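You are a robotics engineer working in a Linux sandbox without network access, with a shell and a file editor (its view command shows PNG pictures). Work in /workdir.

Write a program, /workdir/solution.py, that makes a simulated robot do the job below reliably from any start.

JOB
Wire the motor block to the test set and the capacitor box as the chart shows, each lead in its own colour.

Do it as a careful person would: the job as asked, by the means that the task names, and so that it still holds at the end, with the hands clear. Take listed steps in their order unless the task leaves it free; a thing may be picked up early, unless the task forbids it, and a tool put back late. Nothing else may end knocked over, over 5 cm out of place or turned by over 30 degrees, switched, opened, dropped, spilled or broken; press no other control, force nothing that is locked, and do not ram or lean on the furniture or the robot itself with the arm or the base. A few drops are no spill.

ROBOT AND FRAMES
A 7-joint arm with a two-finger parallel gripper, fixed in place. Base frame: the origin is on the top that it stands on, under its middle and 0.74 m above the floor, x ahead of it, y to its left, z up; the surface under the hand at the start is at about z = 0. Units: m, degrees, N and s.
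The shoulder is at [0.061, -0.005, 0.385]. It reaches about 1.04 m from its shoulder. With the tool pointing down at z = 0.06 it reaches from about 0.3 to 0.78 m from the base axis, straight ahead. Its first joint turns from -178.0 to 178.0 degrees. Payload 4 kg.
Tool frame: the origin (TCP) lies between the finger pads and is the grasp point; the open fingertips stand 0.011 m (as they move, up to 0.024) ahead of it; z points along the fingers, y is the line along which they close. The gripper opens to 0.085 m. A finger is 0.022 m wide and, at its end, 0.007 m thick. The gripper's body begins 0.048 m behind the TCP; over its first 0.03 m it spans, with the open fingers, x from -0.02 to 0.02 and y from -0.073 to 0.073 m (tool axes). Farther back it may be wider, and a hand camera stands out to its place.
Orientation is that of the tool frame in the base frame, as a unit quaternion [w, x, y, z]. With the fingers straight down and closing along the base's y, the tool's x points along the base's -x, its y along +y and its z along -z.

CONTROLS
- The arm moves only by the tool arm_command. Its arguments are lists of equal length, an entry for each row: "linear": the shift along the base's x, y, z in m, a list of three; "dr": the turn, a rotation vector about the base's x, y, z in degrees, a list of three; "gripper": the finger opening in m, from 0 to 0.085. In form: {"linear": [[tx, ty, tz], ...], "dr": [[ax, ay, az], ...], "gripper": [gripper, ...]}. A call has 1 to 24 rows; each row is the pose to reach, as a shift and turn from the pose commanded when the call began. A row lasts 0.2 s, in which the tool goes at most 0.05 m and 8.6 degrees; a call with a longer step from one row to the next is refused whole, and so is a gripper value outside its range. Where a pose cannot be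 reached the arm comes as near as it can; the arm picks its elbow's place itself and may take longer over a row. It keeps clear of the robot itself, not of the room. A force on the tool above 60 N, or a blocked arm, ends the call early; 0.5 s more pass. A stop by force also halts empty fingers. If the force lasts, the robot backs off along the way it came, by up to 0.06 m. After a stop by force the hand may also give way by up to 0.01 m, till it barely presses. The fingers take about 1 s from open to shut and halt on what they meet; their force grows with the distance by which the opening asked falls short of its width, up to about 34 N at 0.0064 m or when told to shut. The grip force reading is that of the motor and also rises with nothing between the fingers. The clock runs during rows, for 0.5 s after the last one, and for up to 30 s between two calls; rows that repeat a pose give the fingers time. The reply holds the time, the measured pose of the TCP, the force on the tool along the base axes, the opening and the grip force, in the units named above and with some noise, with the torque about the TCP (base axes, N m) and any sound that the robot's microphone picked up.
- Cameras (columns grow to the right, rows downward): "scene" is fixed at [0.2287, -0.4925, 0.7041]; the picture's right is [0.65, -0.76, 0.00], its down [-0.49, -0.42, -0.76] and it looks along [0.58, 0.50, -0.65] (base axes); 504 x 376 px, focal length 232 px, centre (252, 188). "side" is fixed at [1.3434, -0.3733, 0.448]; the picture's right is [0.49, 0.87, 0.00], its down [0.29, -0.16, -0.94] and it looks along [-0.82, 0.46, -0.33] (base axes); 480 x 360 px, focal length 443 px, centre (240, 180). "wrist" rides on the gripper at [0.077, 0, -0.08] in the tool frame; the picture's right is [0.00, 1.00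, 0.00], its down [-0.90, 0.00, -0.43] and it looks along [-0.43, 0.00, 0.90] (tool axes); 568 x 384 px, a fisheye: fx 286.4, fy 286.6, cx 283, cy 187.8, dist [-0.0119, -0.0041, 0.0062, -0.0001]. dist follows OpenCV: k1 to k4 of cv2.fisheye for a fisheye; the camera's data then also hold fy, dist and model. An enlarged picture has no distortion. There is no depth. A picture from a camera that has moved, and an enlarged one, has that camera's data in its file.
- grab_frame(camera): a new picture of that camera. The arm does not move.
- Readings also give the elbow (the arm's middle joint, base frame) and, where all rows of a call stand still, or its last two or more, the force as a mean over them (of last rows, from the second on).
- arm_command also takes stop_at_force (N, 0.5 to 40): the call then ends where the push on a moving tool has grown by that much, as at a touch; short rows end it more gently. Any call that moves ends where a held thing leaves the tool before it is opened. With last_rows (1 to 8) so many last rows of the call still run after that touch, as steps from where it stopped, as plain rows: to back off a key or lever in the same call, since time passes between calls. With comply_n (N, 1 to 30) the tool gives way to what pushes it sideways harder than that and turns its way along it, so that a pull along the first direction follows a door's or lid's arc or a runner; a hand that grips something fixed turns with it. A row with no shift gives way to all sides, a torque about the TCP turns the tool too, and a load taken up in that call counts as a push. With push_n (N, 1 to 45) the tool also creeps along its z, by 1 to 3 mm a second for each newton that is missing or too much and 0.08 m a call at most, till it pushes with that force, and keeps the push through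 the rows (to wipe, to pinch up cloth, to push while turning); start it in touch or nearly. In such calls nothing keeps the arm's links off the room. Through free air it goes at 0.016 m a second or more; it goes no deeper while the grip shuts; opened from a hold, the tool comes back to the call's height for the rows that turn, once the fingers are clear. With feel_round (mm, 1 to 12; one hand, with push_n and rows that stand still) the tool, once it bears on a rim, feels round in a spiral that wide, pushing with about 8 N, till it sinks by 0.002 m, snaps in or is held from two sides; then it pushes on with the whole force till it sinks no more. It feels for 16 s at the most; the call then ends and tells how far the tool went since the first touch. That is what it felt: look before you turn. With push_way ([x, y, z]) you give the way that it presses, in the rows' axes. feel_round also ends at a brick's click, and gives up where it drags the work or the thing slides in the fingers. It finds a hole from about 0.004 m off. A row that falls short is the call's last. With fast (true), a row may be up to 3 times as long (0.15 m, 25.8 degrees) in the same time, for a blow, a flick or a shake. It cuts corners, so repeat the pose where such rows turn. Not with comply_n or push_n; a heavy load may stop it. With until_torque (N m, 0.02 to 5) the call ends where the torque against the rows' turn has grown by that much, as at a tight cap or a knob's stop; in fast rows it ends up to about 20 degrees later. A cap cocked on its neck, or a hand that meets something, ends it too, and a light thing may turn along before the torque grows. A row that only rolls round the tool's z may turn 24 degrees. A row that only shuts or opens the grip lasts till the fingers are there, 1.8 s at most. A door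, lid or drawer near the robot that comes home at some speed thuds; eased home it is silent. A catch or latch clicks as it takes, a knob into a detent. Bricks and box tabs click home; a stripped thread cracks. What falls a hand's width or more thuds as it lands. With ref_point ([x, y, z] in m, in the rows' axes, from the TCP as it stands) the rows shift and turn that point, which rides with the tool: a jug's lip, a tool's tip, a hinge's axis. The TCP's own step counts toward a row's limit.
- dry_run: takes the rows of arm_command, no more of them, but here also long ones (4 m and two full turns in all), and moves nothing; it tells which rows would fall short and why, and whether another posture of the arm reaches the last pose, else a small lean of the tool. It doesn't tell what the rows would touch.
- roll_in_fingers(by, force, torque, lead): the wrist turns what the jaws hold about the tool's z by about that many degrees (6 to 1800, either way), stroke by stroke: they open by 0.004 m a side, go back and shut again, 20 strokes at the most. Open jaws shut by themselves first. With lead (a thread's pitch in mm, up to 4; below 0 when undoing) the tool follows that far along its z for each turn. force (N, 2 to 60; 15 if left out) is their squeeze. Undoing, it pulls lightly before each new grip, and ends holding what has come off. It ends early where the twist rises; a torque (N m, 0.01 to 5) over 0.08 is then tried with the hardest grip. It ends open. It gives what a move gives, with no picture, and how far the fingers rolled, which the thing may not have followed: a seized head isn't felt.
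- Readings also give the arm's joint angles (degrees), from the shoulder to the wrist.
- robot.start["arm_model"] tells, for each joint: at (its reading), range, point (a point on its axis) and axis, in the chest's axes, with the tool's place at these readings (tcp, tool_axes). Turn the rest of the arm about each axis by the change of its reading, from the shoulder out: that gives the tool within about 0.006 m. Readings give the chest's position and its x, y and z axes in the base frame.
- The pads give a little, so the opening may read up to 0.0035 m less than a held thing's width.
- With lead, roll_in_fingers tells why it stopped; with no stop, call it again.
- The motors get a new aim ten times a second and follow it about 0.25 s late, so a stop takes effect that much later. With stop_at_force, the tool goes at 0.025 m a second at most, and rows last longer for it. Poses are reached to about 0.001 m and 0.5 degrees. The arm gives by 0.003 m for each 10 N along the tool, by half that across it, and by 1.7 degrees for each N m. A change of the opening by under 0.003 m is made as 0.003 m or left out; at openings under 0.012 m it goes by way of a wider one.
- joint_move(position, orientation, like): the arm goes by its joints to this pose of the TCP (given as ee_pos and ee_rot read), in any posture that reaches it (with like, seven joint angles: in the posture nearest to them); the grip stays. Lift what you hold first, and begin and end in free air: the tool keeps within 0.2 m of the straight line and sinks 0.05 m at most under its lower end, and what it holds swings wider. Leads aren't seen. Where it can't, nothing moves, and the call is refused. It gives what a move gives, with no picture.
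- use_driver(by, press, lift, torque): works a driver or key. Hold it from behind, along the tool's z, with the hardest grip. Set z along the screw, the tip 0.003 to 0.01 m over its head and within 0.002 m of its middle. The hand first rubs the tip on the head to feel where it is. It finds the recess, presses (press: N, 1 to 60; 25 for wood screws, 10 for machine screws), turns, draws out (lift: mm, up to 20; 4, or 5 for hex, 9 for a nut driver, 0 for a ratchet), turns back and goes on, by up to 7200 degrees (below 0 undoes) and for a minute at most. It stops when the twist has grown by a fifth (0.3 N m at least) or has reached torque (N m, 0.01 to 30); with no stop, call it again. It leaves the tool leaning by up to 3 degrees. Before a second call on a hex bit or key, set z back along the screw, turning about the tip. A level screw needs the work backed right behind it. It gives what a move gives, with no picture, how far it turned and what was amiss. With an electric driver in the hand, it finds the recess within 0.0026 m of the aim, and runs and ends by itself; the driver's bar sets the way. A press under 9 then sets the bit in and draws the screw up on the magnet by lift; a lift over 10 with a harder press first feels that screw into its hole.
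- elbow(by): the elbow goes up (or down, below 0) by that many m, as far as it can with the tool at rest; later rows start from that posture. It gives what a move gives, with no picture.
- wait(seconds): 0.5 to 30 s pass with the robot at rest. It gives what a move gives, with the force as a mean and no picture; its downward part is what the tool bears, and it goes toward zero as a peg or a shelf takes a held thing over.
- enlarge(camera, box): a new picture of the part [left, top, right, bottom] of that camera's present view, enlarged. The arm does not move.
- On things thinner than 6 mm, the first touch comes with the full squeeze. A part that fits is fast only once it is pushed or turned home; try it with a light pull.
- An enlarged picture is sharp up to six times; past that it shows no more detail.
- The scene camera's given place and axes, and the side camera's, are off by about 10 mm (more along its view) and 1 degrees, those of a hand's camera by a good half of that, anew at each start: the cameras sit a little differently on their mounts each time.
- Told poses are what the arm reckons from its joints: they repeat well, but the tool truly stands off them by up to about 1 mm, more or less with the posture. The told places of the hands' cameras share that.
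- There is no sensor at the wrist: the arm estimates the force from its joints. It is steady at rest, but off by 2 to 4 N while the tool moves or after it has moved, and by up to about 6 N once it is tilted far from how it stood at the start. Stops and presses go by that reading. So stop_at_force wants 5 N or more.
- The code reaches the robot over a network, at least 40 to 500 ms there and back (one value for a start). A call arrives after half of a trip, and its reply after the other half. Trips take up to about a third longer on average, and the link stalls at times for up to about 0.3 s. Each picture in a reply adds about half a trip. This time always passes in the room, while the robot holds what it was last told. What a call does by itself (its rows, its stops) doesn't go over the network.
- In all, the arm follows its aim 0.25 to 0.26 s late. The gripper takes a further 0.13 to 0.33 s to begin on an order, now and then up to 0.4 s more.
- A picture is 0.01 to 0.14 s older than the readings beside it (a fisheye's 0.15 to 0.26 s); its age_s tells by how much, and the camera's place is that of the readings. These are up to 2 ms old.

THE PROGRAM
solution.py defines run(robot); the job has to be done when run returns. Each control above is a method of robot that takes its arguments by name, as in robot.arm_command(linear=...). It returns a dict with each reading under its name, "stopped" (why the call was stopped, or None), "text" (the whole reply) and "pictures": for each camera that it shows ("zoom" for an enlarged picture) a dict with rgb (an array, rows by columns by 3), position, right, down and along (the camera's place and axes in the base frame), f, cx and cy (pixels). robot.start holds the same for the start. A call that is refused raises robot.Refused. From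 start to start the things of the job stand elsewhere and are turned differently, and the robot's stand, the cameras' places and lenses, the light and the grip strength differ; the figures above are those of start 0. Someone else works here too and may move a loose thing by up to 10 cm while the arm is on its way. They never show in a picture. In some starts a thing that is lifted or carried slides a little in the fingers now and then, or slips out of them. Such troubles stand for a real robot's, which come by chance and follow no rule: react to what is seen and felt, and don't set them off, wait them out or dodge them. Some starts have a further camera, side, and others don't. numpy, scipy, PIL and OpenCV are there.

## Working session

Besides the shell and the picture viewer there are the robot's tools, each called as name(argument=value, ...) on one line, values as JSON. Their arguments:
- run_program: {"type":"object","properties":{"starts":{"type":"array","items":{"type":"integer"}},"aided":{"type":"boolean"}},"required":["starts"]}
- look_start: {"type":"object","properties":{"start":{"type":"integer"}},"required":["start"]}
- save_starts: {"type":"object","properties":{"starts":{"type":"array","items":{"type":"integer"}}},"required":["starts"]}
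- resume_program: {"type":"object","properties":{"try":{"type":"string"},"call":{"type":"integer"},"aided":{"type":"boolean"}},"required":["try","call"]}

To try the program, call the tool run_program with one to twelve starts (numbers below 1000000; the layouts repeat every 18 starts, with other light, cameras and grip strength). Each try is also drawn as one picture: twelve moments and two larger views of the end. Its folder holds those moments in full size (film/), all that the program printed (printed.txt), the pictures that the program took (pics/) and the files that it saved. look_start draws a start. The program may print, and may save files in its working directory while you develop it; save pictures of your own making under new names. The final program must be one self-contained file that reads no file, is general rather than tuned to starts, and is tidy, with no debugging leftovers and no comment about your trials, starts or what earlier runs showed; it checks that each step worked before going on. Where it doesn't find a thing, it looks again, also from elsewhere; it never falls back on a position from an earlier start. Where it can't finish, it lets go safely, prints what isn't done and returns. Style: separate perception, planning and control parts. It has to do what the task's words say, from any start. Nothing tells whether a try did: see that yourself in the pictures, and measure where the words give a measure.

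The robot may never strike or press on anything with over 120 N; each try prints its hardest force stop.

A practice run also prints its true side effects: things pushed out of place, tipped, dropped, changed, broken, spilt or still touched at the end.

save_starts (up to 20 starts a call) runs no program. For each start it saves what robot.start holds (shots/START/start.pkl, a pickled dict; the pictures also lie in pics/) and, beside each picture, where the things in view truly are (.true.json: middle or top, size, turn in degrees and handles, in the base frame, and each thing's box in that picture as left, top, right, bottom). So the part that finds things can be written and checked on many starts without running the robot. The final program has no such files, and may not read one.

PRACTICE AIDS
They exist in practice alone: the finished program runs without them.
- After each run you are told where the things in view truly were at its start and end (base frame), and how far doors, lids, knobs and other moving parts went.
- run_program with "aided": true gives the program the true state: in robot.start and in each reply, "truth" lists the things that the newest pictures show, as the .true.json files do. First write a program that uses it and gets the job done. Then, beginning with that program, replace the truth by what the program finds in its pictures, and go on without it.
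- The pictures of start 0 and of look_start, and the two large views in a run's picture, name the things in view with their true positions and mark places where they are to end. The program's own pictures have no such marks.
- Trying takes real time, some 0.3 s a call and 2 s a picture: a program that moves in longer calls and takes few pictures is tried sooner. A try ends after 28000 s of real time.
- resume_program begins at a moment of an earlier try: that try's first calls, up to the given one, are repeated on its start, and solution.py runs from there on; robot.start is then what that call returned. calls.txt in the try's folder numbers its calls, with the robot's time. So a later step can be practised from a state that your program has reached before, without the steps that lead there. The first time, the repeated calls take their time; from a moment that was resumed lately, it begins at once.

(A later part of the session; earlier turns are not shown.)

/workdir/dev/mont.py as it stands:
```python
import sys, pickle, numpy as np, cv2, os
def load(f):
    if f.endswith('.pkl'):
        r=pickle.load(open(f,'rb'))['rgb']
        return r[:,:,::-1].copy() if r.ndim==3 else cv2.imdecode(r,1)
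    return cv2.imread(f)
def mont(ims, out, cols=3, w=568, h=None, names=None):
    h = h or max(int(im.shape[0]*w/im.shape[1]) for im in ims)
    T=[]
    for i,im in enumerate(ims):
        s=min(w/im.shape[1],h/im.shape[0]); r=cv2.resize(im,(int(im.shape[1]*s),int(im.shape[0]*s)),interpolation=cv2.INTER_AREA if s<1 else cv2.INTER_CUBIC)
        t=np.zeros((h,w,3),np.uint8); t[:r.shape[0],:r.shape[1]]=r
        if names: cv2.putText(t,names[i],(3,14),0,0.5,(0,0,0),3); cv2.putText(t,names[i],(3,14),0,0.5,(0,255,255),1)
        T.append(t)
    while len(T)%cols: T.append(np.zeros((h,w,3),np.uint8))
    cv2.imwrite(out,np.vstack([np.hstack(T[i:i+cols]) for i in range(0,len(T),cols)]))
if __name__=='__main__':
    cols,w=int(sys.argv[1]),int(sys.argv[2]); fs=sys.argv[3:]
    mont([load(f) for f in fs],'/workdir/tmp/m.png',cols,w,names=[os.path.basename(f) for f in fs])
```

```bash
cd /workdir && cat src/60_setup.py src/70_job.py
```

```text
# ======================================================================
# Control: getting to know the bench
# ======================================================================

class Unfinished(Exception):
    """The job cannot go on."""


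def home_posture(side):
    """Joint angles with the elbow out to the open side and the wrist far from its limits."""
    return np.array([-52, 42, -25, 85, -15, 80, 130]) * [side, 1, side, 1, side, 1, side]


def scout_sockets(arm, side, back):
    """Looks to one side of the base from high up; the ten sockets roughly and their sightings, or None."""
    inward, yaw = np.array([0.0, side, 0.0]), 90.0 * side
    arm.shift(UP * max(0.0, 0.42 - arm.position[2]), step=0.04)
    station, axes = np.array([0.47, -side * back, 0.42]), tool_axes(yaw, 40)
    if not (arm.repose(station, axes, home_posture(side)) or arm.move(station, axes)):
        return None
    arm.move(station - 0.11 * UP, tool_axes(yaw, 55), settle=2)
    eye = arm.camera().position
    views = [arm.look(around(eye + 0.28 * inward + [along, 0, -0.37], 0.13)) for along in (-0.27, -0.09, 0.09, 0.27)]
    found = [find_collars(view, eye + 0.3 * inward, inward) for view in views]
    row = socket_row(sum(found, []), inward)
    note("scout", len(row))
    if len(row) != 10:
        return None
    sightings = [(view.picture, {number: view.pixels(centre) for centre, _ in collars
                                 for number, (place, radius) in enumerate(row)
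                                 if np.linalg.norm(centre - place) < radius / 2})
                 for view, collars in zip(views, found)]
    scale = COLLAR_RADIUS / np.mean([radius for _, radius in row])
    return np.array([eye + (centre - eye) * scale for centre, _ in row]), [pair for pair in sightings if pair[1]]


def survey_sockets(arm, side, sockets, sightings):
    """Views the boxes from several angles, which fixes the sockets and calibrates the camera."""
    inward, yaw = np.array([0.0, side, 0.0]), 90.0 * side
    far, middle, near = sorted(BOXES, key=lambda box: -sockets[box[0], 0])
    for box, swing, elevation, spin in [
            (near, 0, 68, 0), (near, 0, 42, 0), (middle, 0, 38, 0), (middle, 0, 55, 30), (middle, 0, 68, 0),
            (middle, 0, 55, -30), (middle, -35, 45, 0), (far, -25, 42, 0), (far, -20, 68, 0)]:
        target = sockets[box].mean(0)
        arm.move(*viewpoint(target, 0.25, yaw + side * swing, elevation, spin), settle=2)
        view = arm.look(around(sockets[box], 0.035))
        row = np.array([centre for centre, _ in socket_row(find_collars(view, target, inward), inward)])
        seen = {int(np.linalg.norm(sockets - centre, axis=1).argmin()): view.pixels(centre) for centre in row}
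        note("view", box, list(seen))
        if set(box) <= set(seen):
            sightings.append((view.picture, seen))
    if any(sum(number in seen for _, seen in sightings) < 2 for number in range(len(sockets))):
        return None
    arm.mount, sockets = adjust(sightings, sockets)
    arm.opening = 0.02
    for tilt in (45, 60, 30):
        arm.move(sockets[middle].mean(0) - 0.18 * inward + 0.18 * UP, tool_axes(yaw, tilt), settle=3)
        view = arm.look(around(arm.position + PAD_HALF_WIDTH * arm.axes[:, 0], 0.021))
        pads = pad_corners(view, arm.position, arm.axes, arm.gap)
        if pads:
            arm.mount, sockets = adjust(sightings, sockets, (view.picture, *pads))
            break
    return sockets


def locate_sockets(arm):
    """The ten sockets from left to right. The side that the scene camera faces is tried first."""
    first = 1.0 if arm.robot.start["pictures"]["scene"]["along"][1] > 0 else -1.0
    for side, back in [(first, 0.2), (first, 0.1), (first, 0.3), (-first, 0.2), (-first, 0.1), (-first, 0.3)]:
        scouted = scout_sockets(arm, side, back)
        sockets = survey_sockets(arm, side, *scouted) if scouted else None
        if sockets is not None:
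            return sockets
    raise Unfinished("the ten sockets were not found")


def study_chart(arm, bench):
    """Looks round behind the boxes for the chart; the colour that it gives each socket."""
    for along, swing, distance in [(0.42, -22, 0.5), (0.42, -30, 0.42), (0.55, -40, 0.55), (0.28, -10, 0.48),
                                   (0.0, 0, 0.5), (-0.3, 20, 0.5), (-0.5, 35, 0.55)]:
        target = bench.place(along, -0.2, 0.1)
        pose = viewpoint(target, distance, bench.yaw + swing, 30)
        if bench.room([pose], arm.opening) < 0.02:
            continue
        arm.follow(bench.route(arm.aim, pose, arm.opening), settle=2)
        view = arm.look(around(target + 0.04 * UP, 0.24))
        arm.white = view.white = white_of(view.rgb)
        colours = read_chart(view)
        if colours:
            return colours
    raise Unfinished("the chart could not be read")


# ======================================================================
# Control: the job
# ======================================================================

HELD_SLACK = np.array([0.005, 0.001, 0.005, 1.0, 15.0, 2.0])
SEATED_SLACK = np.array([0.008, 0.002, 0.002, 30.0, 3.0, 3.0])
TOUCH_FORCE, SNAG_FORCE, MAX_PUSH = 6.0, 12.0, 48.0
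HOME_TOLERANCE = 0.002
MAX_SETBACKS = 10


class Setback(Exception):
    """A step did not work; the leads have to be looked over again."""


class Wirer:
    """Plugs in the ten ends one by one, looking at the bench anew before each."""

    def __init__(self, arm, bench):
        self.arm, self.bench = arm, bench
        self.setbacks = Counter()
        self.pinched = []
        self.posture = None

    def go(self, pose, opening):
        self.arm.opening = opening
        if not self.arm.follow(self.bench.route(self.arm.aim, pose, opening), settle=1):
            raise Setback("the hand did not get there")

    def unwind(self):
        """Goes to the middle of the bench, and back into the usual posture if the arm has left it."""
        arm, bench = self.arm, self.bench
        pose = bench.place(0.0, 0.22, 0.26), tool_axes(bench.yaw, 20)
        arm.follow(bench.route(arm.aim, pose, arm.opening))
        if self.posture is None or np.abs(arm.joints - self.posture).max() > 30:
            arm.repose(*pose, home_posture(np.sign(bench.inward[1])))
            self.posture = arm.joints

    def survey(self, sway):
        """A plan of the whole bench from three places above it; `sway` shifts these."""
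        arm, bench, views = self.arm, self.bench, []
        self.unwind()
        ahead = bench.right * np.sign(bench.right[0])
        foot = bench.origin - ahead * (bench.origin @ ahead)
        for station, span in ((0.28, (0.03, 0.41)), (0.70, (0.59, 0.98)), (0.49, (0.33, 0.66))):
            target = foot + (station + sway) * ahead - 0.21 * bench.inward
            self.go(viewpoint(target, 0.34, bench.yaw, 102), WIDE_OPENING)
            views.append(arm.look([foot + a * ahead - out * bench.inward for a, out in product(span, (-0.03, 0.28))]))
        plan = Plan(views, [foot + a * ahead - out * bench.inward for a, out in product((0, 1.02), (-0.04, 0.33))],
                    BODY_WIDTH / 2)
        plan.labels[bench.out(plan.points) < 0.001] = BARE
        return plan

    def inspect(self, guess):
        """Two close views from above a plug; its pose and a plan of what is round it."""
        arm, bench, views = self.arm, self.bench, []
        position, axes = grip_pose(guess)
        over = position + HOVER * UP
        beside = max(((over + side * axes[:, 1], axes) for side in (-0.04, 0.04)),
                     key=lambda pose: bench.room([pose], WIDE_OPENING))
        self.go(beside, WIDE_OPENING)
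        views.append(arm.look(around(guess.middle, 0.05)))
        arm.opening = 0.04
        arm.move(over, axes, step=0.02, settle=2)
        views.append(arm.look(around(guess.middle, 0.05)))
        plug = plug_in_stereo(views, guess)
        if plug is None:
            raise Setback("the plug is not where it was seen")
        note("inspect", bench.local(plug.front), "yaw", wrap(yaw_of(plug.way) - bench.yaw), "pitch", np.degrees(plug.way[2]), "roll", np.degrees(plug.axes[2, 1]), plug.score)
        return plug, Plan(views[1:], around(plug.middle, 0.05), plug.middle[2])

    def view_held(self, held):
        """A close view of the plug in the fingers, and its pose in the tool's frame."""
        arm = self.arm
        guess = in_room(held, *arm.aim)
        view = arm.look(around(guess.at(-0.01), 0.036))
        plug = plug_in_view(view, guess, HELD_SLACK)
        if plug is None or abs(arm.gap - BODY_WIDTH) > 0.0025:
            raise Setback("the plug is not in the fingers")
        got = in_hand(plug, *arm.aim); note("held d(along,lat,up)", (got.front - held.front) @ held.axes * 1000, "tip up", (got.at(0.016) - held.at(0.016)) @ held.axes[:, 2] * 1000, "rot", turn_between(held.axes, got.axes) @ held.axes, plug.score)
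        return view, in_hand(plug, *arm.aim)

    def take(self, plug, floor):
        """Comes down on a plug and grips it; its pose in the tool's frame."""
        arm = self.arm
        position, axes = grip_pose(plug, floor)
        arm.grip(PLUG_OPENING)
        arm.follow([(position + (HOVER - 0.01) * UP, axes), (position + 0.016 * UP, axes)], step=0.02)
        arm.move(position, axes, step=0.005, settle=1, stop_at_force=TOUCH_FORCE)
        if np.linalg.norm(arm.position - position) > 0.003:
            raise Setback("something is in the way of the fingers")
        held = in_hand(plug, *arm.aim)
        arm.grip(0.0)
        return held

    def carry(self, held, goal):
        """Brings the held plug to a goal, stopping if its cable catches."""
        poses = carry_route(self.bench, self.arm.aim, held, goal)
        if poses is None or not self.arm.follow(poses, step=0.02, swing=6, settle=1, stop_at_force=SNAG_FORCE):
            raise Setback("the plug did not get to its socket")

    def line_up(self, held, socket):
        """Sets the pin square before its socket by sight; the plug in the tool's frame and its place when home."""
        arm, bench = self.arm, self.bench
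        view, seen = self.view_held(held)
        home = bench.seated(socket)
        collar = collar_near(view, home.front, bench.inward)
        if collar is not None:
            note("collar by size", (view.position + (collar[0] - view.position) * COLLAR_RADIUS / collar[1] - home.front) @ bench.frame * 1000, "by height", (view.on_plane(view.pixels(collar[0]), home.front, UP) - home.front) @ bench.frame * 1000)
            home.front = view.on_plane(view.pixels(collar[0]), home.front, UP)
        return seen, home

    def short_of(self, held, home):
        return (home.front - in_room(held, self.arm.position, self.arm.axes).front) @ self.bench.inward

    def relax(self):
        """Takes the aim back to where the tool is, so that it no longer presses."""
        self.arm.move(self.arm.position, self.arm.axes, step=0.015, settle=1)

    def enter(self, held, home):
        """Slides the pin into the socket's mouth, feeling round for it if need be; true if it is in."""
        arm, inward = self.arm, self.bench.inward
        position, axes = pose_for(held, home)
        arm.follow([(position - (PIN_LENGTH + 0.004) * inward, axes)] * 2 + [(position - 0.007 * inward, axes)],
                   step=0.003, settle=2)
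        note("enter short", self.short_of(held, home) * 1000, "off", (arm.position - position) @ self.bench.frame * 1000, arm.force)
        if self.short_of(held, home) > 0.0135:
            self.relax()
            arm.shift(np.zeros(3), settle=10, push_n=12, push_way=inward.tolist(), feel_round=6)
            arm.aim = arm.position, arm.axes
            note("FELT short", self.short_of(held, home) * 1000, "off", (arm.position - position) @ self.bench.frame * 1000, arm.force)
        return self.short_of(held, home) < 0.0135

    def press_home(self, held, home):
        """Pushes harder step by step, giving way sideways, till the plug snaps in or can go no farther."""
        arm, inward = self.arm, self.bench.inward
        for _ in range(18):
            push = -arm.force @ inward
            aside = arm.force + push * inward
            if push > MAX_PUSH or self.short_of(held, home) < -0.003:
                break
            went = arm.shift(0.004 * inward + np.clip(0.0004 * aside, -0.003, 0.003), step=0.003, settle=2)
            if "snap" in arm.reading["text"] or not went:
                break
        note("pressed short", self.short_of(held, home) * 1000, arm.force, "snap" in arm.reading["text"])
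        self.relax()
        note("relaxed off", (arm.position - pose_for(held, home)[0]) @ self.bench.frame * 1000, arm.force)

    def view_seated(self, home):
        """How far the plug in a socket is short of home, as seen from here; None if it isn't in it."""
        guess = Plug(home.colour, home.at(-0.002), home.axes)
        plug = plug_in_view(self.arm.look(around(guess.middle, 0.04)), guess, SEATED_SLACK)
        if plug is None:
            return None
        short, aside, above = (home.front - plug.front) @ home.axes
        note("seated", np.array([short, aside, above]) * 1000, plug.score)
        return short if short < PIN_LENGTH and np.hypot(aside, above) < 0.008 else None

    def let_go(self, opening=PLUG_OPENING, rise=HOVER):
        self.arm.grip(opening)
        self.arm.shift(rise * UP, step=0.02, settle=1)

    def plug_in(self, held, socket):
        """Puts the held plug into its socket, lets go and checks that it is right home."""
        arm, bench = self.arm, self.bench
        ready = bench.seated(socket, PIN_LENGTH + STANDOFF)
        self.carry(held, ready)
        for _ in range(2):
            held, home = self.line_up(held, socket)
            if self.enter(held, home):
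                break
            arm.shift(-0.02 * bench.inward, step=0.005)
            arm.move(*pose_for(held, ready), step=0.01, settle=1)
        else:
            raise Setback("the pin did not find its socket")
        self.press_home(held, home)
        self.let_go(0.026, 0.03)
        short = self.view_seated(home)
        if short is None or short > HOME_TOLERANCE:
            raise Setback("the plug did not go home")
        bench.filled.add(socket)

    def draw_out(self, plan, end):
        """Pinches the cable behind an awkward plug and lays that end down in the open."""
        arm, bench, colour = self.arm, self.bench, end.plug.colour
        for pinch in islice(pinches(bench, plan, end, self.pinched), 0, 60, 4):
            point, _, _, yaw, tilt = pinch
            position, axes = pinch_pose(point, yaw, tilt)
            poses = drag_route(bench, plan, end, pinch)
            approach = bench.route(arm.aim, (position, axes), CABLE_OPENING)
            if poses and arm.can_follow(approach + poses):
                break
        else:
            raise Setback("the cable cannot be got at")
        note("pinch", bench.local(point), "run", pinch[1], "yaw", wrap(yaw - bench.yaw), "way", wrap(yaw_of(pinch[2]) - bench.yaw), tilt, "to", bench.local(poses[-1][0]), wrap(yaw_of(poses[-1][1][:, 0]) - bench.yaw))
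        self.pinched.append(point)
        self.go((position + HOVER * UP, axes), 0.03)
        close = Plan([arm.look(around(point, 0.04))], around(point, 0.04), CABLE_RADIUS)
        spine, _ = cable_spine(close, colour)
        offsets = (spine - point) * [1, 1, 0]
        offset = min(offsets, key=np.linalg.norm, default=None)
        if offset is None or np.linalg.norm(offset) > 0.015 or not pinch_is_free(close, colour, point + offset, yaw):
            raise Setback("the cable does not lie free")
        note("offset", offset * 1000)
        position = position + offset
        if bench.room([(position, axes), (position + HOVER * UP, axes)], CABLE_OPENING) < 0.001:
            raise Setback("the cable is too near the boxes")
        arm.grip(CABLE_OPENING)
        arm.follow([(position + (HOVER - 0.01) * UP, axes), (position + 0.016 * UP, axes)], step=0.02)
        arm.move(position - 0.0015 * UP, axes, step=0.005, settle=1, stop_at_force=TOUCH_FORCE)
        note("touch", (arm.position - position) * 1000, arm.force)
        arm.grip(0.0)
        if not 0.001 < arm.gap < 0.009:
            raise Setback("the fingers missed the cable")
        if not arm.follow(poses, step=0.02, swing=6, stop_at_force=SNAG_FORCE):
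            raise Setback("the cable did not come along")
        self.let_go(CABLE_OPENING)

    def put_down(self):
        """Lays whatever is in the fingers on the bench, clear of the boxes, and lifts the hand."""
        arm, bench = self.arm, self.bench
        self.relax()
        if arm.opening == 0.0 and arm.gap > 0.001:
            position, axes = arm.aim
            position = position - max(0.0, 0.13 - bench.out(position)) * bench.inward
            arm.move(position, axes, step=0.02, stop_at_force=SNAG_FORCE)
            arm.shift(min(0.0, 0.01 - (arm.position + axes @ HEEL)[2]) * UP, step=0.02, stop_at_force=TOUCH_FORCE)
        self.let_go(max(arm.opening, 0.026), max(0.0, 0.14 - arm.position[2]))

    def serve(self, plan, end):
        """Plugs an end in if it can be taken as it lies, else draws it into the open."""
        arm, bench = self.arm, self.bench
        ready = bench.seated(end.socket, PIN_LENGTH + STANDOFF)

        def feasible(plug):
            pose = grip_pose(plug)
            poses = can_take(bench, plug) and carry_route(bench, pose, in_hand(plug, *pose), ready)
            return poses and arm.can_follow(bench.route(arm.aim, pose, PLUG_OPENING) + poses)

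        if end.seen and self.setbacks[end.socket] % 4 != 3 and feasible(end.plug):
            end.plug, close = self.inspect(end.plug)
            blocked, hemmed = clutter(close, end.plug)
            note("blocked, hemmed", blocked, hemmed)
            if not blocked and feasible(end.plug):
                held = self.take(end.plug, 0.0045 if hemmed else 0.002)
                self.view_held(squared(held))
                return self.plug_in(squared(held), end.socket)
            self.unwind()
        self.draw_out(plan, end)

    def wire(self):
        bench = self.bench
        for round_number in range(14):
            if len(bench.filled) == len(bench.sockets):
                return
            end = None
            try:
                plan = self.survey(0.015 * (round_number % 3 - 1))
                end = next_end(bench, plan, self.setbacks)
                note_plan(plan, bench, end, round_number)
                if end is None or self.setbacks[end.socket] >= MAX_SETBACKS:
                    raise Unfinished("no more of the leads can be plugged in")
                self.serve(plan, end)
            except Setback as setback:
                note("SETBACK", setback)
                self.put_down()
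            if end:
                self.setbacks[end.socket] += 1


def run(robot):
    arm = Arm(robot)
    try:
        bench = Bench(locate_sockets(arm))
        bench.wanted = study_chart(arm, bench)
        Wirer(arm, bench).wire()
    except Unfinished as reason:
        print(f"Not done: {reason}.")
```

```bash
cd /workdir && cat src/20_sockets.py src/25_chart.py && cat dev/dbg.py dev/lib.py dev/build.sh && ls runs | tail -20 && nproc && free -g
```

```text
# ======================================================================
# Perception: sockets and chart
# ======================================================================

COLLAR_RADIUS = 0.008
BOXES = ([0, 1, 2, 3], [4, 5, 6, 7], [8, 9])
PAD_HALF_WIDTH, PAD_REAR, PAD_TIP = 0.011, -0.0115, 0.023


def steepest(profiles):
    """For each row, the fractional index and the size of its largest value."""
    rows = np.arange(len(profiles))
    k = profiles[:, 1:-1].argmax(1) + 1
    before, peak, after = profiles[rows, k - 1], profiles[rows, k], profiles[rows, k + 1]
    return k + np.clip(0.5 * (before - after) / np.minimum(before - 2 * peak + after, -1e-9), -1, 1), peak


def trace_collar(view, grey, centre, radius, inward, span=0.3):
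    """Fits a socket's round collar on an upright face, from a close guess.

    Gives its centre and radius, or None where there is no clean circle.
    """
    basis = np.array([np.cross(inward, UP), UP])
    angles = np.linspace(0, 2 * np.pi, 72, endpoint=False)
    spokes = np.c_[np.cos(angles), np.sin(angles)]
    for width in (span, 0.2):
        steps = radius * np.linspace(1 - width, 1 + width, 41)
        values = view.sample(centre + (spokes[:, None] * steps[:, None]) @ basis, grey)
        contrast = np.median(values[:, -1] - values[:, 0])
        if abs(contrast) < 12:
            return None
        index, _ = steepest(np.sign(contrast) * ndimage.gaussian_filter1d(values, 2.0, axis=1, order=1))
        edge = spokes * np.interp(index, np.arange(len(steps)), steps)[:, None]
        good = np.ones(len(edge), bool)
        for _ in range(5):
            shift, fitted, _ = fit_circle(edge[good])
            misses = np.abs(np.linalg.norm(edge - shift, axis=1) - fitted)
            good = misses < max(2.5 * np.median(misses), 0.01 * fitted)
        centre, radius = centre + shift @ basis, fitted
    return (centre, radius) if np.percentile(misses, 70) < 0.035 * radius else None


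def collar_near(view, socket, inward):
    """The collar of a known socket in a steep view, as (centre, radius) on its face, or None."""
    grey = view.grey()
    for rise in (0.0, 0.003, -0.003, 0.006, -0.006):
        collar = trace_collar(view, grey, socket + rise * UP, COLLAR_RADIUS, inward)
        if collar and abs(collar[1] / COLLAR_RADIUS - 1) < 0.08:
            return collar
    return None


def find_collars(view, point, inward):
    """All even discs with a dark hole, as (centre, radius) on the upright plane through point."""
    grey = view.grey()
    basis = np.array([np.cross(inward, UP), UP])
    angles = np.linspace(0, 2 * np.pi, 24, endpoint=False)
    spokes = np.c_[np.cos(angles), np.sin(angles)] @ basis
    found = []
    for level in np.geomspace(30, 200, 18):
        contours, _ = cv2.findContours((grey > level).astype(np.uint8), cv2.RETR_LIST, cv2.CHAIN_APPROX_NONE)
        for contour in contours:
            if not 28 < len(contour) < 500:
                continue
            outline = (view.on_plane(contour[:, 0], point, inward) - point) @ basis.T
            middle, radius, misses = fit_circle(outline)
            if misses.std() > 0.11 * radius or np.linalg.norm(outline.mean(0) - middle) > 0.2 * radius:
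                continue
            centre = point + middle @ basis
            if any(np.linalg.norm(centre - c) < r and radius < 1.4 * r for c, r in found):
                continue
            collar = trace_collar(view, grey, centre, radius, inward)
            if collar is None:
                continue
            centre, radius = collar
            hole, disc, face = view.sample(centre + radius * np.array([0.08, 0.68, 1.35])[:, None, None] * spokes, grey)
            contrast = abs(disc.mean() - face.mean())
            if max(disc.std(), face.std()) < 0.25 * contrast and hole.mean() < max(disc.mean(), face.mean()) - 0.4 * contrast:
                found = [(c, r) for c, r in found if np.linalg.norm(centre - c) > radius] + [collar]
    return found


def socket_row(collars, inward):
    """The largest level row of like collars, from left to right."""
    best = []
    for centre, radius in collars:
        row = []
        for c, r in collars:
            level = abs(c[2] - centre[2]) < radius + 0.03 * np.linalg.norm(c - centre)
            if level and 0.8 < r / radius < 1.25 and all(np.linalg.norm(c - d) > 2 * r for d, _ in row):
                row.append((c, r))
        best = max(best, row, key=len)
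    return sorted(best, key=lambda collar: collar[0] @ np.cross(inward, UP))


def pad_corners(view, position, axes, opening):
    """The rear corners of the light strips on the finger pads: where they are, and their pixels."""
    across, along = np.arange(-0.026, 0.026, 5e-5), np.arange(-0.024, 0.008, 5e-5)
    flank = position + PAD_HALF_WIDTH * axes[:, 0]
    grey = view.sample(flank + across[:, None] * axes[:, 1] + along[:, None, None] * axes[:, 2], view.grey())
    edges = np.array([-0.007, -0.00193, 0.00193, 0.007])
    edges += np.sign(edges) * opening / 2
    slope = ndimage.gaussian_filter1d(grey[along > -0.001].mean(0), 2, order=1)
    scales, shifts = np.meshgrid(np.arange(0.88, 1.12, 0.001), np.arange(-0.006, 0.006, 2e-5))
    trials = (scales[..., None] * edges + shifts[..., None]).reshape(-1, 4)
    steps = np.interp(trials, across, slope) * [1, -1, 1, -1]
    best = np.argmax(steps.mean(1) + steps.min(1))
    seen = trials[best]
    strips = np.abs(across[:, None] - seen.reshape(2, 2).mean(1)).min(1) < 0.0015
    index, size = steepest(ndimage.gaussian_filter1d(grey[:, strips].mean(1), 2, order=1)[None])
    if min(steps[best].min(), size[0]) < 1.0:
        return None
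    rear = np.interp(index[0], np.arange(len(along)), along)
    return (flank + edges[:, None] * axes[:, 1] + PAD_REAR * axes[:, 2],
            view.pixels(flank + seen[:, None] * axes[:, 1] + rear * axes[:, 2]))


def adjust(sightings, sockets, pads=None):
    """Solves for the hand camera's mount and the sockets' places together.

    A sighting is a picture with a dict from socket number to pixel; `pads` is a
    picture with known points and their pixels. The sockets lie near one level line.
    """
    def off_rays(picture, mount, points, pixels):
        view = View(picture, mount)
        off = np.cross(points - view.position, view.rays(pixels))
        off /= np.linalg.norm(points.mean(0) - picture["position"])
        return np.r_[(off - off.mean(0)).ravel() / 0.0004, off.mean(0) / 0.002]

    def misses(values):
        mount, places = values[:6], values[6:].reshape(-1, 3)
        rows = [mount[:3] / 0.01, mount[3:], (places - sockets).ravel() / 0.05]
        rows += [off_rays(picture, mount, places[list(seen)], list(seen.values())) for picture, seen in sightings]
        rows.append(np.cross(places - places.mean(0), unit((places[-1] - places[0]) * [1, 1, 0])).ravel() / 0.001)
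        if pads:
            rows += [off_rays(pads[0], mount, *pads[1:])] * 2
        return np.concatenate(rows)

    scale = np.r_[[0.001] * 3, [0.2] * 3, [0.001] * sockets.size]
    fit = least_squares(misses, np.r_[np.zeros(6), sockets.ravel()], x_scale=scale, loss="soft_l1", max_nfev=30)
    note("adjust", fit.cost, fit.x[:6], "\n", fit.x[6:].reshape(-1, 3).T)
    return fit.x[:6], fit.x[6:].reshape(-1, 3)


def read_chart(view):
    """The colours of the chart's row of ten dots from left to right, or None."""
    labels, dots = labels_of(view), []
    spokes = np.array([heading(angle)[:2] for angle in range(0, 360, 15)])
    for colour in range(len(COLOURS)):
        depth = ndimage.gaussian_filter(ndimage.distance_transform_edt(labels == colour), 0.8)
        peaks, count = ndimage.label((depth == ndimage.maximum_filter(depth, 9)) & (depth > 2) & (depth < 15))
        for spot in np.rint(ndimage.center_of_mass(peaks > 0, peaks, range(1, count + 1))).astype(int):
            radius = depth[tuple(spot)]
            ring = ndimage.map_coordinates(labels, (spot + (1.6 * radius + 2) * spokes).T, order=0, cval=UNSEEN)
            if np.mean(ring == BARE) > 0.82:
                dots.append((spot[1], spot[0], radius, colour))
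    dots, rows = np.array(sorted(dots)), []
    for first, last in combinations(dots, 2):
        along = unit(last[:2] - first[:2])
        offsets = dots[:, :2] - first[:2]
        row = dots[(np.abs(offsets @ [-along[1], along[0]]) < 0.8 * dots[:, 2])
                   & (dots[:, 0] >= first[0]) & (dots[:, 0] <= last[0])]
        if along[0] > 0.7 and sorted(row[:, 3]) == sorted(2 * list(range(len(COLOURS)))):
            rows.append(row)
    return max(rows, key=lambda row: row[:, 2].sum())[:, 3].astype(int).tolist() if rows else None



# ---- development only: logs every call and keeps every picture ----
import pickle as _pk, builtins as _bi
np.set_printoptions(precision=3, suppress=True, linewidth=170)
_log = open('log.txt', 'w')
def note(*a):
    if a and a[0] in ('SETBACK', 'pinch', 'FELT short'): _events.append(str(a[1]) if a[0] == 'SETBACK' else a[0])
    _bi.print(*[round(float(x), 3) if isinstance(x, float) else x for x in a], file=_log); _log.flush()
class _Spy:
    def __init__(s, r):
        s._r = r; s.start = r.start; s.Refused = r.Refused; s.n = 0; s.last = r.start; s.truth = r.start.get('truth'); s.pics = {}
    def __getattr__(s, name):
        fn = getattr(s._r, name)
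        def call(**kw):
            s.n += 1
            try: rep = fn(**kw)
            except s.Refused as e:
                note(f'  [{s.n}] {name} REFUSED {e}'); raise
            if rep.get('truth'): s.truth = rep['truth']
            if 'ee_pos' in rep:
                s.last = rep
                extra = [l for l in rep['text'].split('\n') if l.split(':')[0] not in ('t','ee_pos','ee_rot','ft_force','ft_torque','finger_gap','finger_force','joint angles','elbow','chest position','chest axes','mean force',"joints allow a turn about the tool's z of")]
                note(f"  [{s.n}] {name[:5]} t={rep['t']} p={rep['ee_pos']} F={rep.get('mean force', rep['ft_force'])} g={rep['finger_gap']} q={[int(v) for v in rep['joint angles']]}", *extra, 'STOP ' + str(rep['stopped']) if rep['stopped'] else '')
            elif name == 'dry_run': note(f'  [{s.n}] dry', rep['text'][:300].replace('\n', ' | '))
            if name in ('enlarge', 'grab_frame'):
                pic = dict(list(rep['pictures'].values())[0]); pic.update(ee_pos=s.last['ee_pos'], ee_rot=s.last['ee_rot'], gap=s.last['finger_gap'], truth=rep.get('truth'), box=kw.get('box'))
                list(rep['pictures'].values())[0]['n'] = s.n
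                pic['rgb'] = cv2.imencode('.jpg', pic['rgb'][:, :, ::-1], [cv2.IMWRITE_JPEG_QUALITY, 98, cv2.IMWRITE_JPEG_SAMPLING_FACTOR, cv2.IMWRITE_JPEG_SAMPLING_FACTOR_444])[1]
                _pk.dump(pic, open(f'p{s.n:03d}.pkl', 'wb')); note(f'  [{s.n}] pic')
            return rep
        return call
_events = []; _spy = []
def note_plan(plan, bench, end, k):
    pal = np.array([[40,40,230],[40,80,140],[40,220,240],[60,180,60],[230,100,40],[60,60,60],[150,150,150]], np.uint8)
    im = np.ascontiguousarray(pal[plan.labels.T[::-1]]); px = lambda x: (int((x[0] - plan.origin[0]) * 1000), im.shape[0] - int((x[1] - plan.origin[1]) * 1000))
    for i, S in enumerate(bench.sockets): cv2.circle(im, px(S + 0.008 * bench.inward), 6, pal[bench.wanted[i]].tolist(), -1 if i in bench.filled else 1)
    if end: cv2.arrowedLine(im, px(end.plug.middle), px(end.plug.at(0.03)), (255, 255, 255), 2 if end.seen else 1)
    cv2.imwrite(f'plan{k:02d}.png', im)
    _pk.dump(dict(sockets=bench.sockets, wanted=bench.wanted, filled=set(bench.filled), mount=_arms[0].mount, white=_arms[0].white, n=_spy[0].n), open(f'state{k:02d}.pkl', 'wb'))
    note(f'ROUND {k} call {_spy[0].n} t={_spy[0].last["t"]} filled={sorted(bench.filled)}', end and (COLOURS[end.plug.colour], end.socket, bool(end.seen), bench.local(end.plug.front), round(wrap(yaw_of(end.plug.way) - bench.yaw))))
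_arms = []; _arm_init = Arm.__init__
def _init(s, r): _arm_init(s, r); _arms.append(s)
Arm.__init__ = _init
_run = run
def run(robot):
    import traceback
    _spy.append(_Spy(robot))
    try: _run(_spy[0]); _bi.print('t', _spy[0].last['t'], 'calls', _spy[0].n, dict(Counter(_events)))
    except Exception:
        note(traceback.format_exc()); raise
import pickle,time,glob,os,sys
for _f in sorted(glob.glob('/workdir/src/*.py')): exec(compile(open(_f).read(),_f,'exec'))
np.set_printoptions(precision=4,suppress=True,linewidth=170)
sys.path.insert(0,'/workdir/dev')
from mont import mont
note=print
def P(run,n):
    p=pickle.load(open(f'/workdir/runs/{run}/p{n:03d}.pkl','rb')); p['rgb']=cv2.imdecode(p['rgb'],1)[:,:,::-1].copy(); p['n']=n; return p
def allP(run): return [P(run,int(os.path.basename(f)[1:-4])) for f in sorted(glob.glob(f'/workdir/runs/{run}/p[0-9]*.pkl'),key=lambda f:int(os.path.basename(f)[1:-4]))]
def draw(v,q,z=1):
    im=cv2.resize(np.ascontiguousarray(v.rgb[:,:,::-1]),None,fx=z,fy=z,interpolation=cv2.INTER_CUBIC)
    if q is None: return im
    px=(v.pixels(np.vstack([q.front+plug_outline(v,q)[0]@q.axes.T,q.at(0.016)]))+.5)*z-.5
    for x in px: cv2.circle(im,tuple(np.rint(x).astype(int).tolist()),1,(255,255,255),-1)
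    return im
def tagged(run,word):
    out=[];n=None
    for l in open(f'/workdir/runs/{run}/log.txt'):
        if l.rstrip().endswith('] pic'): n=int(l.split('[')[1].split(']')[0])
        if l.startswith(word): out.append(n)
    return out
def ST(run,k=0): return pickle.load(open(f'/workdir/runs/{run}/state{k:02d}.pkl','rb'))
def pose_of(p): return np.array(p['ee_pos']),Rotation.from_quat(np.roll(p['ee_rot'],-1)).as_matrix()
#!/bin/sh
# dev build: sh dev/build.sh [extra.py]
cd /workdir && cat src/*.py $1 dev/dbg.py > solution.py && python3 -m py_compile solution.py
004_start7
004_start8
005_start0
006_start0
007_start0
008_start1
008_start10
008_start11
008_start12
008_start14
008_start15
008_start16
008_start2
008_start4
008_start5
008_start6
008_start9
009_start10
009_start11
009_start4
2
               total        used        free      shared  buff/cache   available
Mem:               3           0           3           0           0           3
Swap:              0           0           0
```

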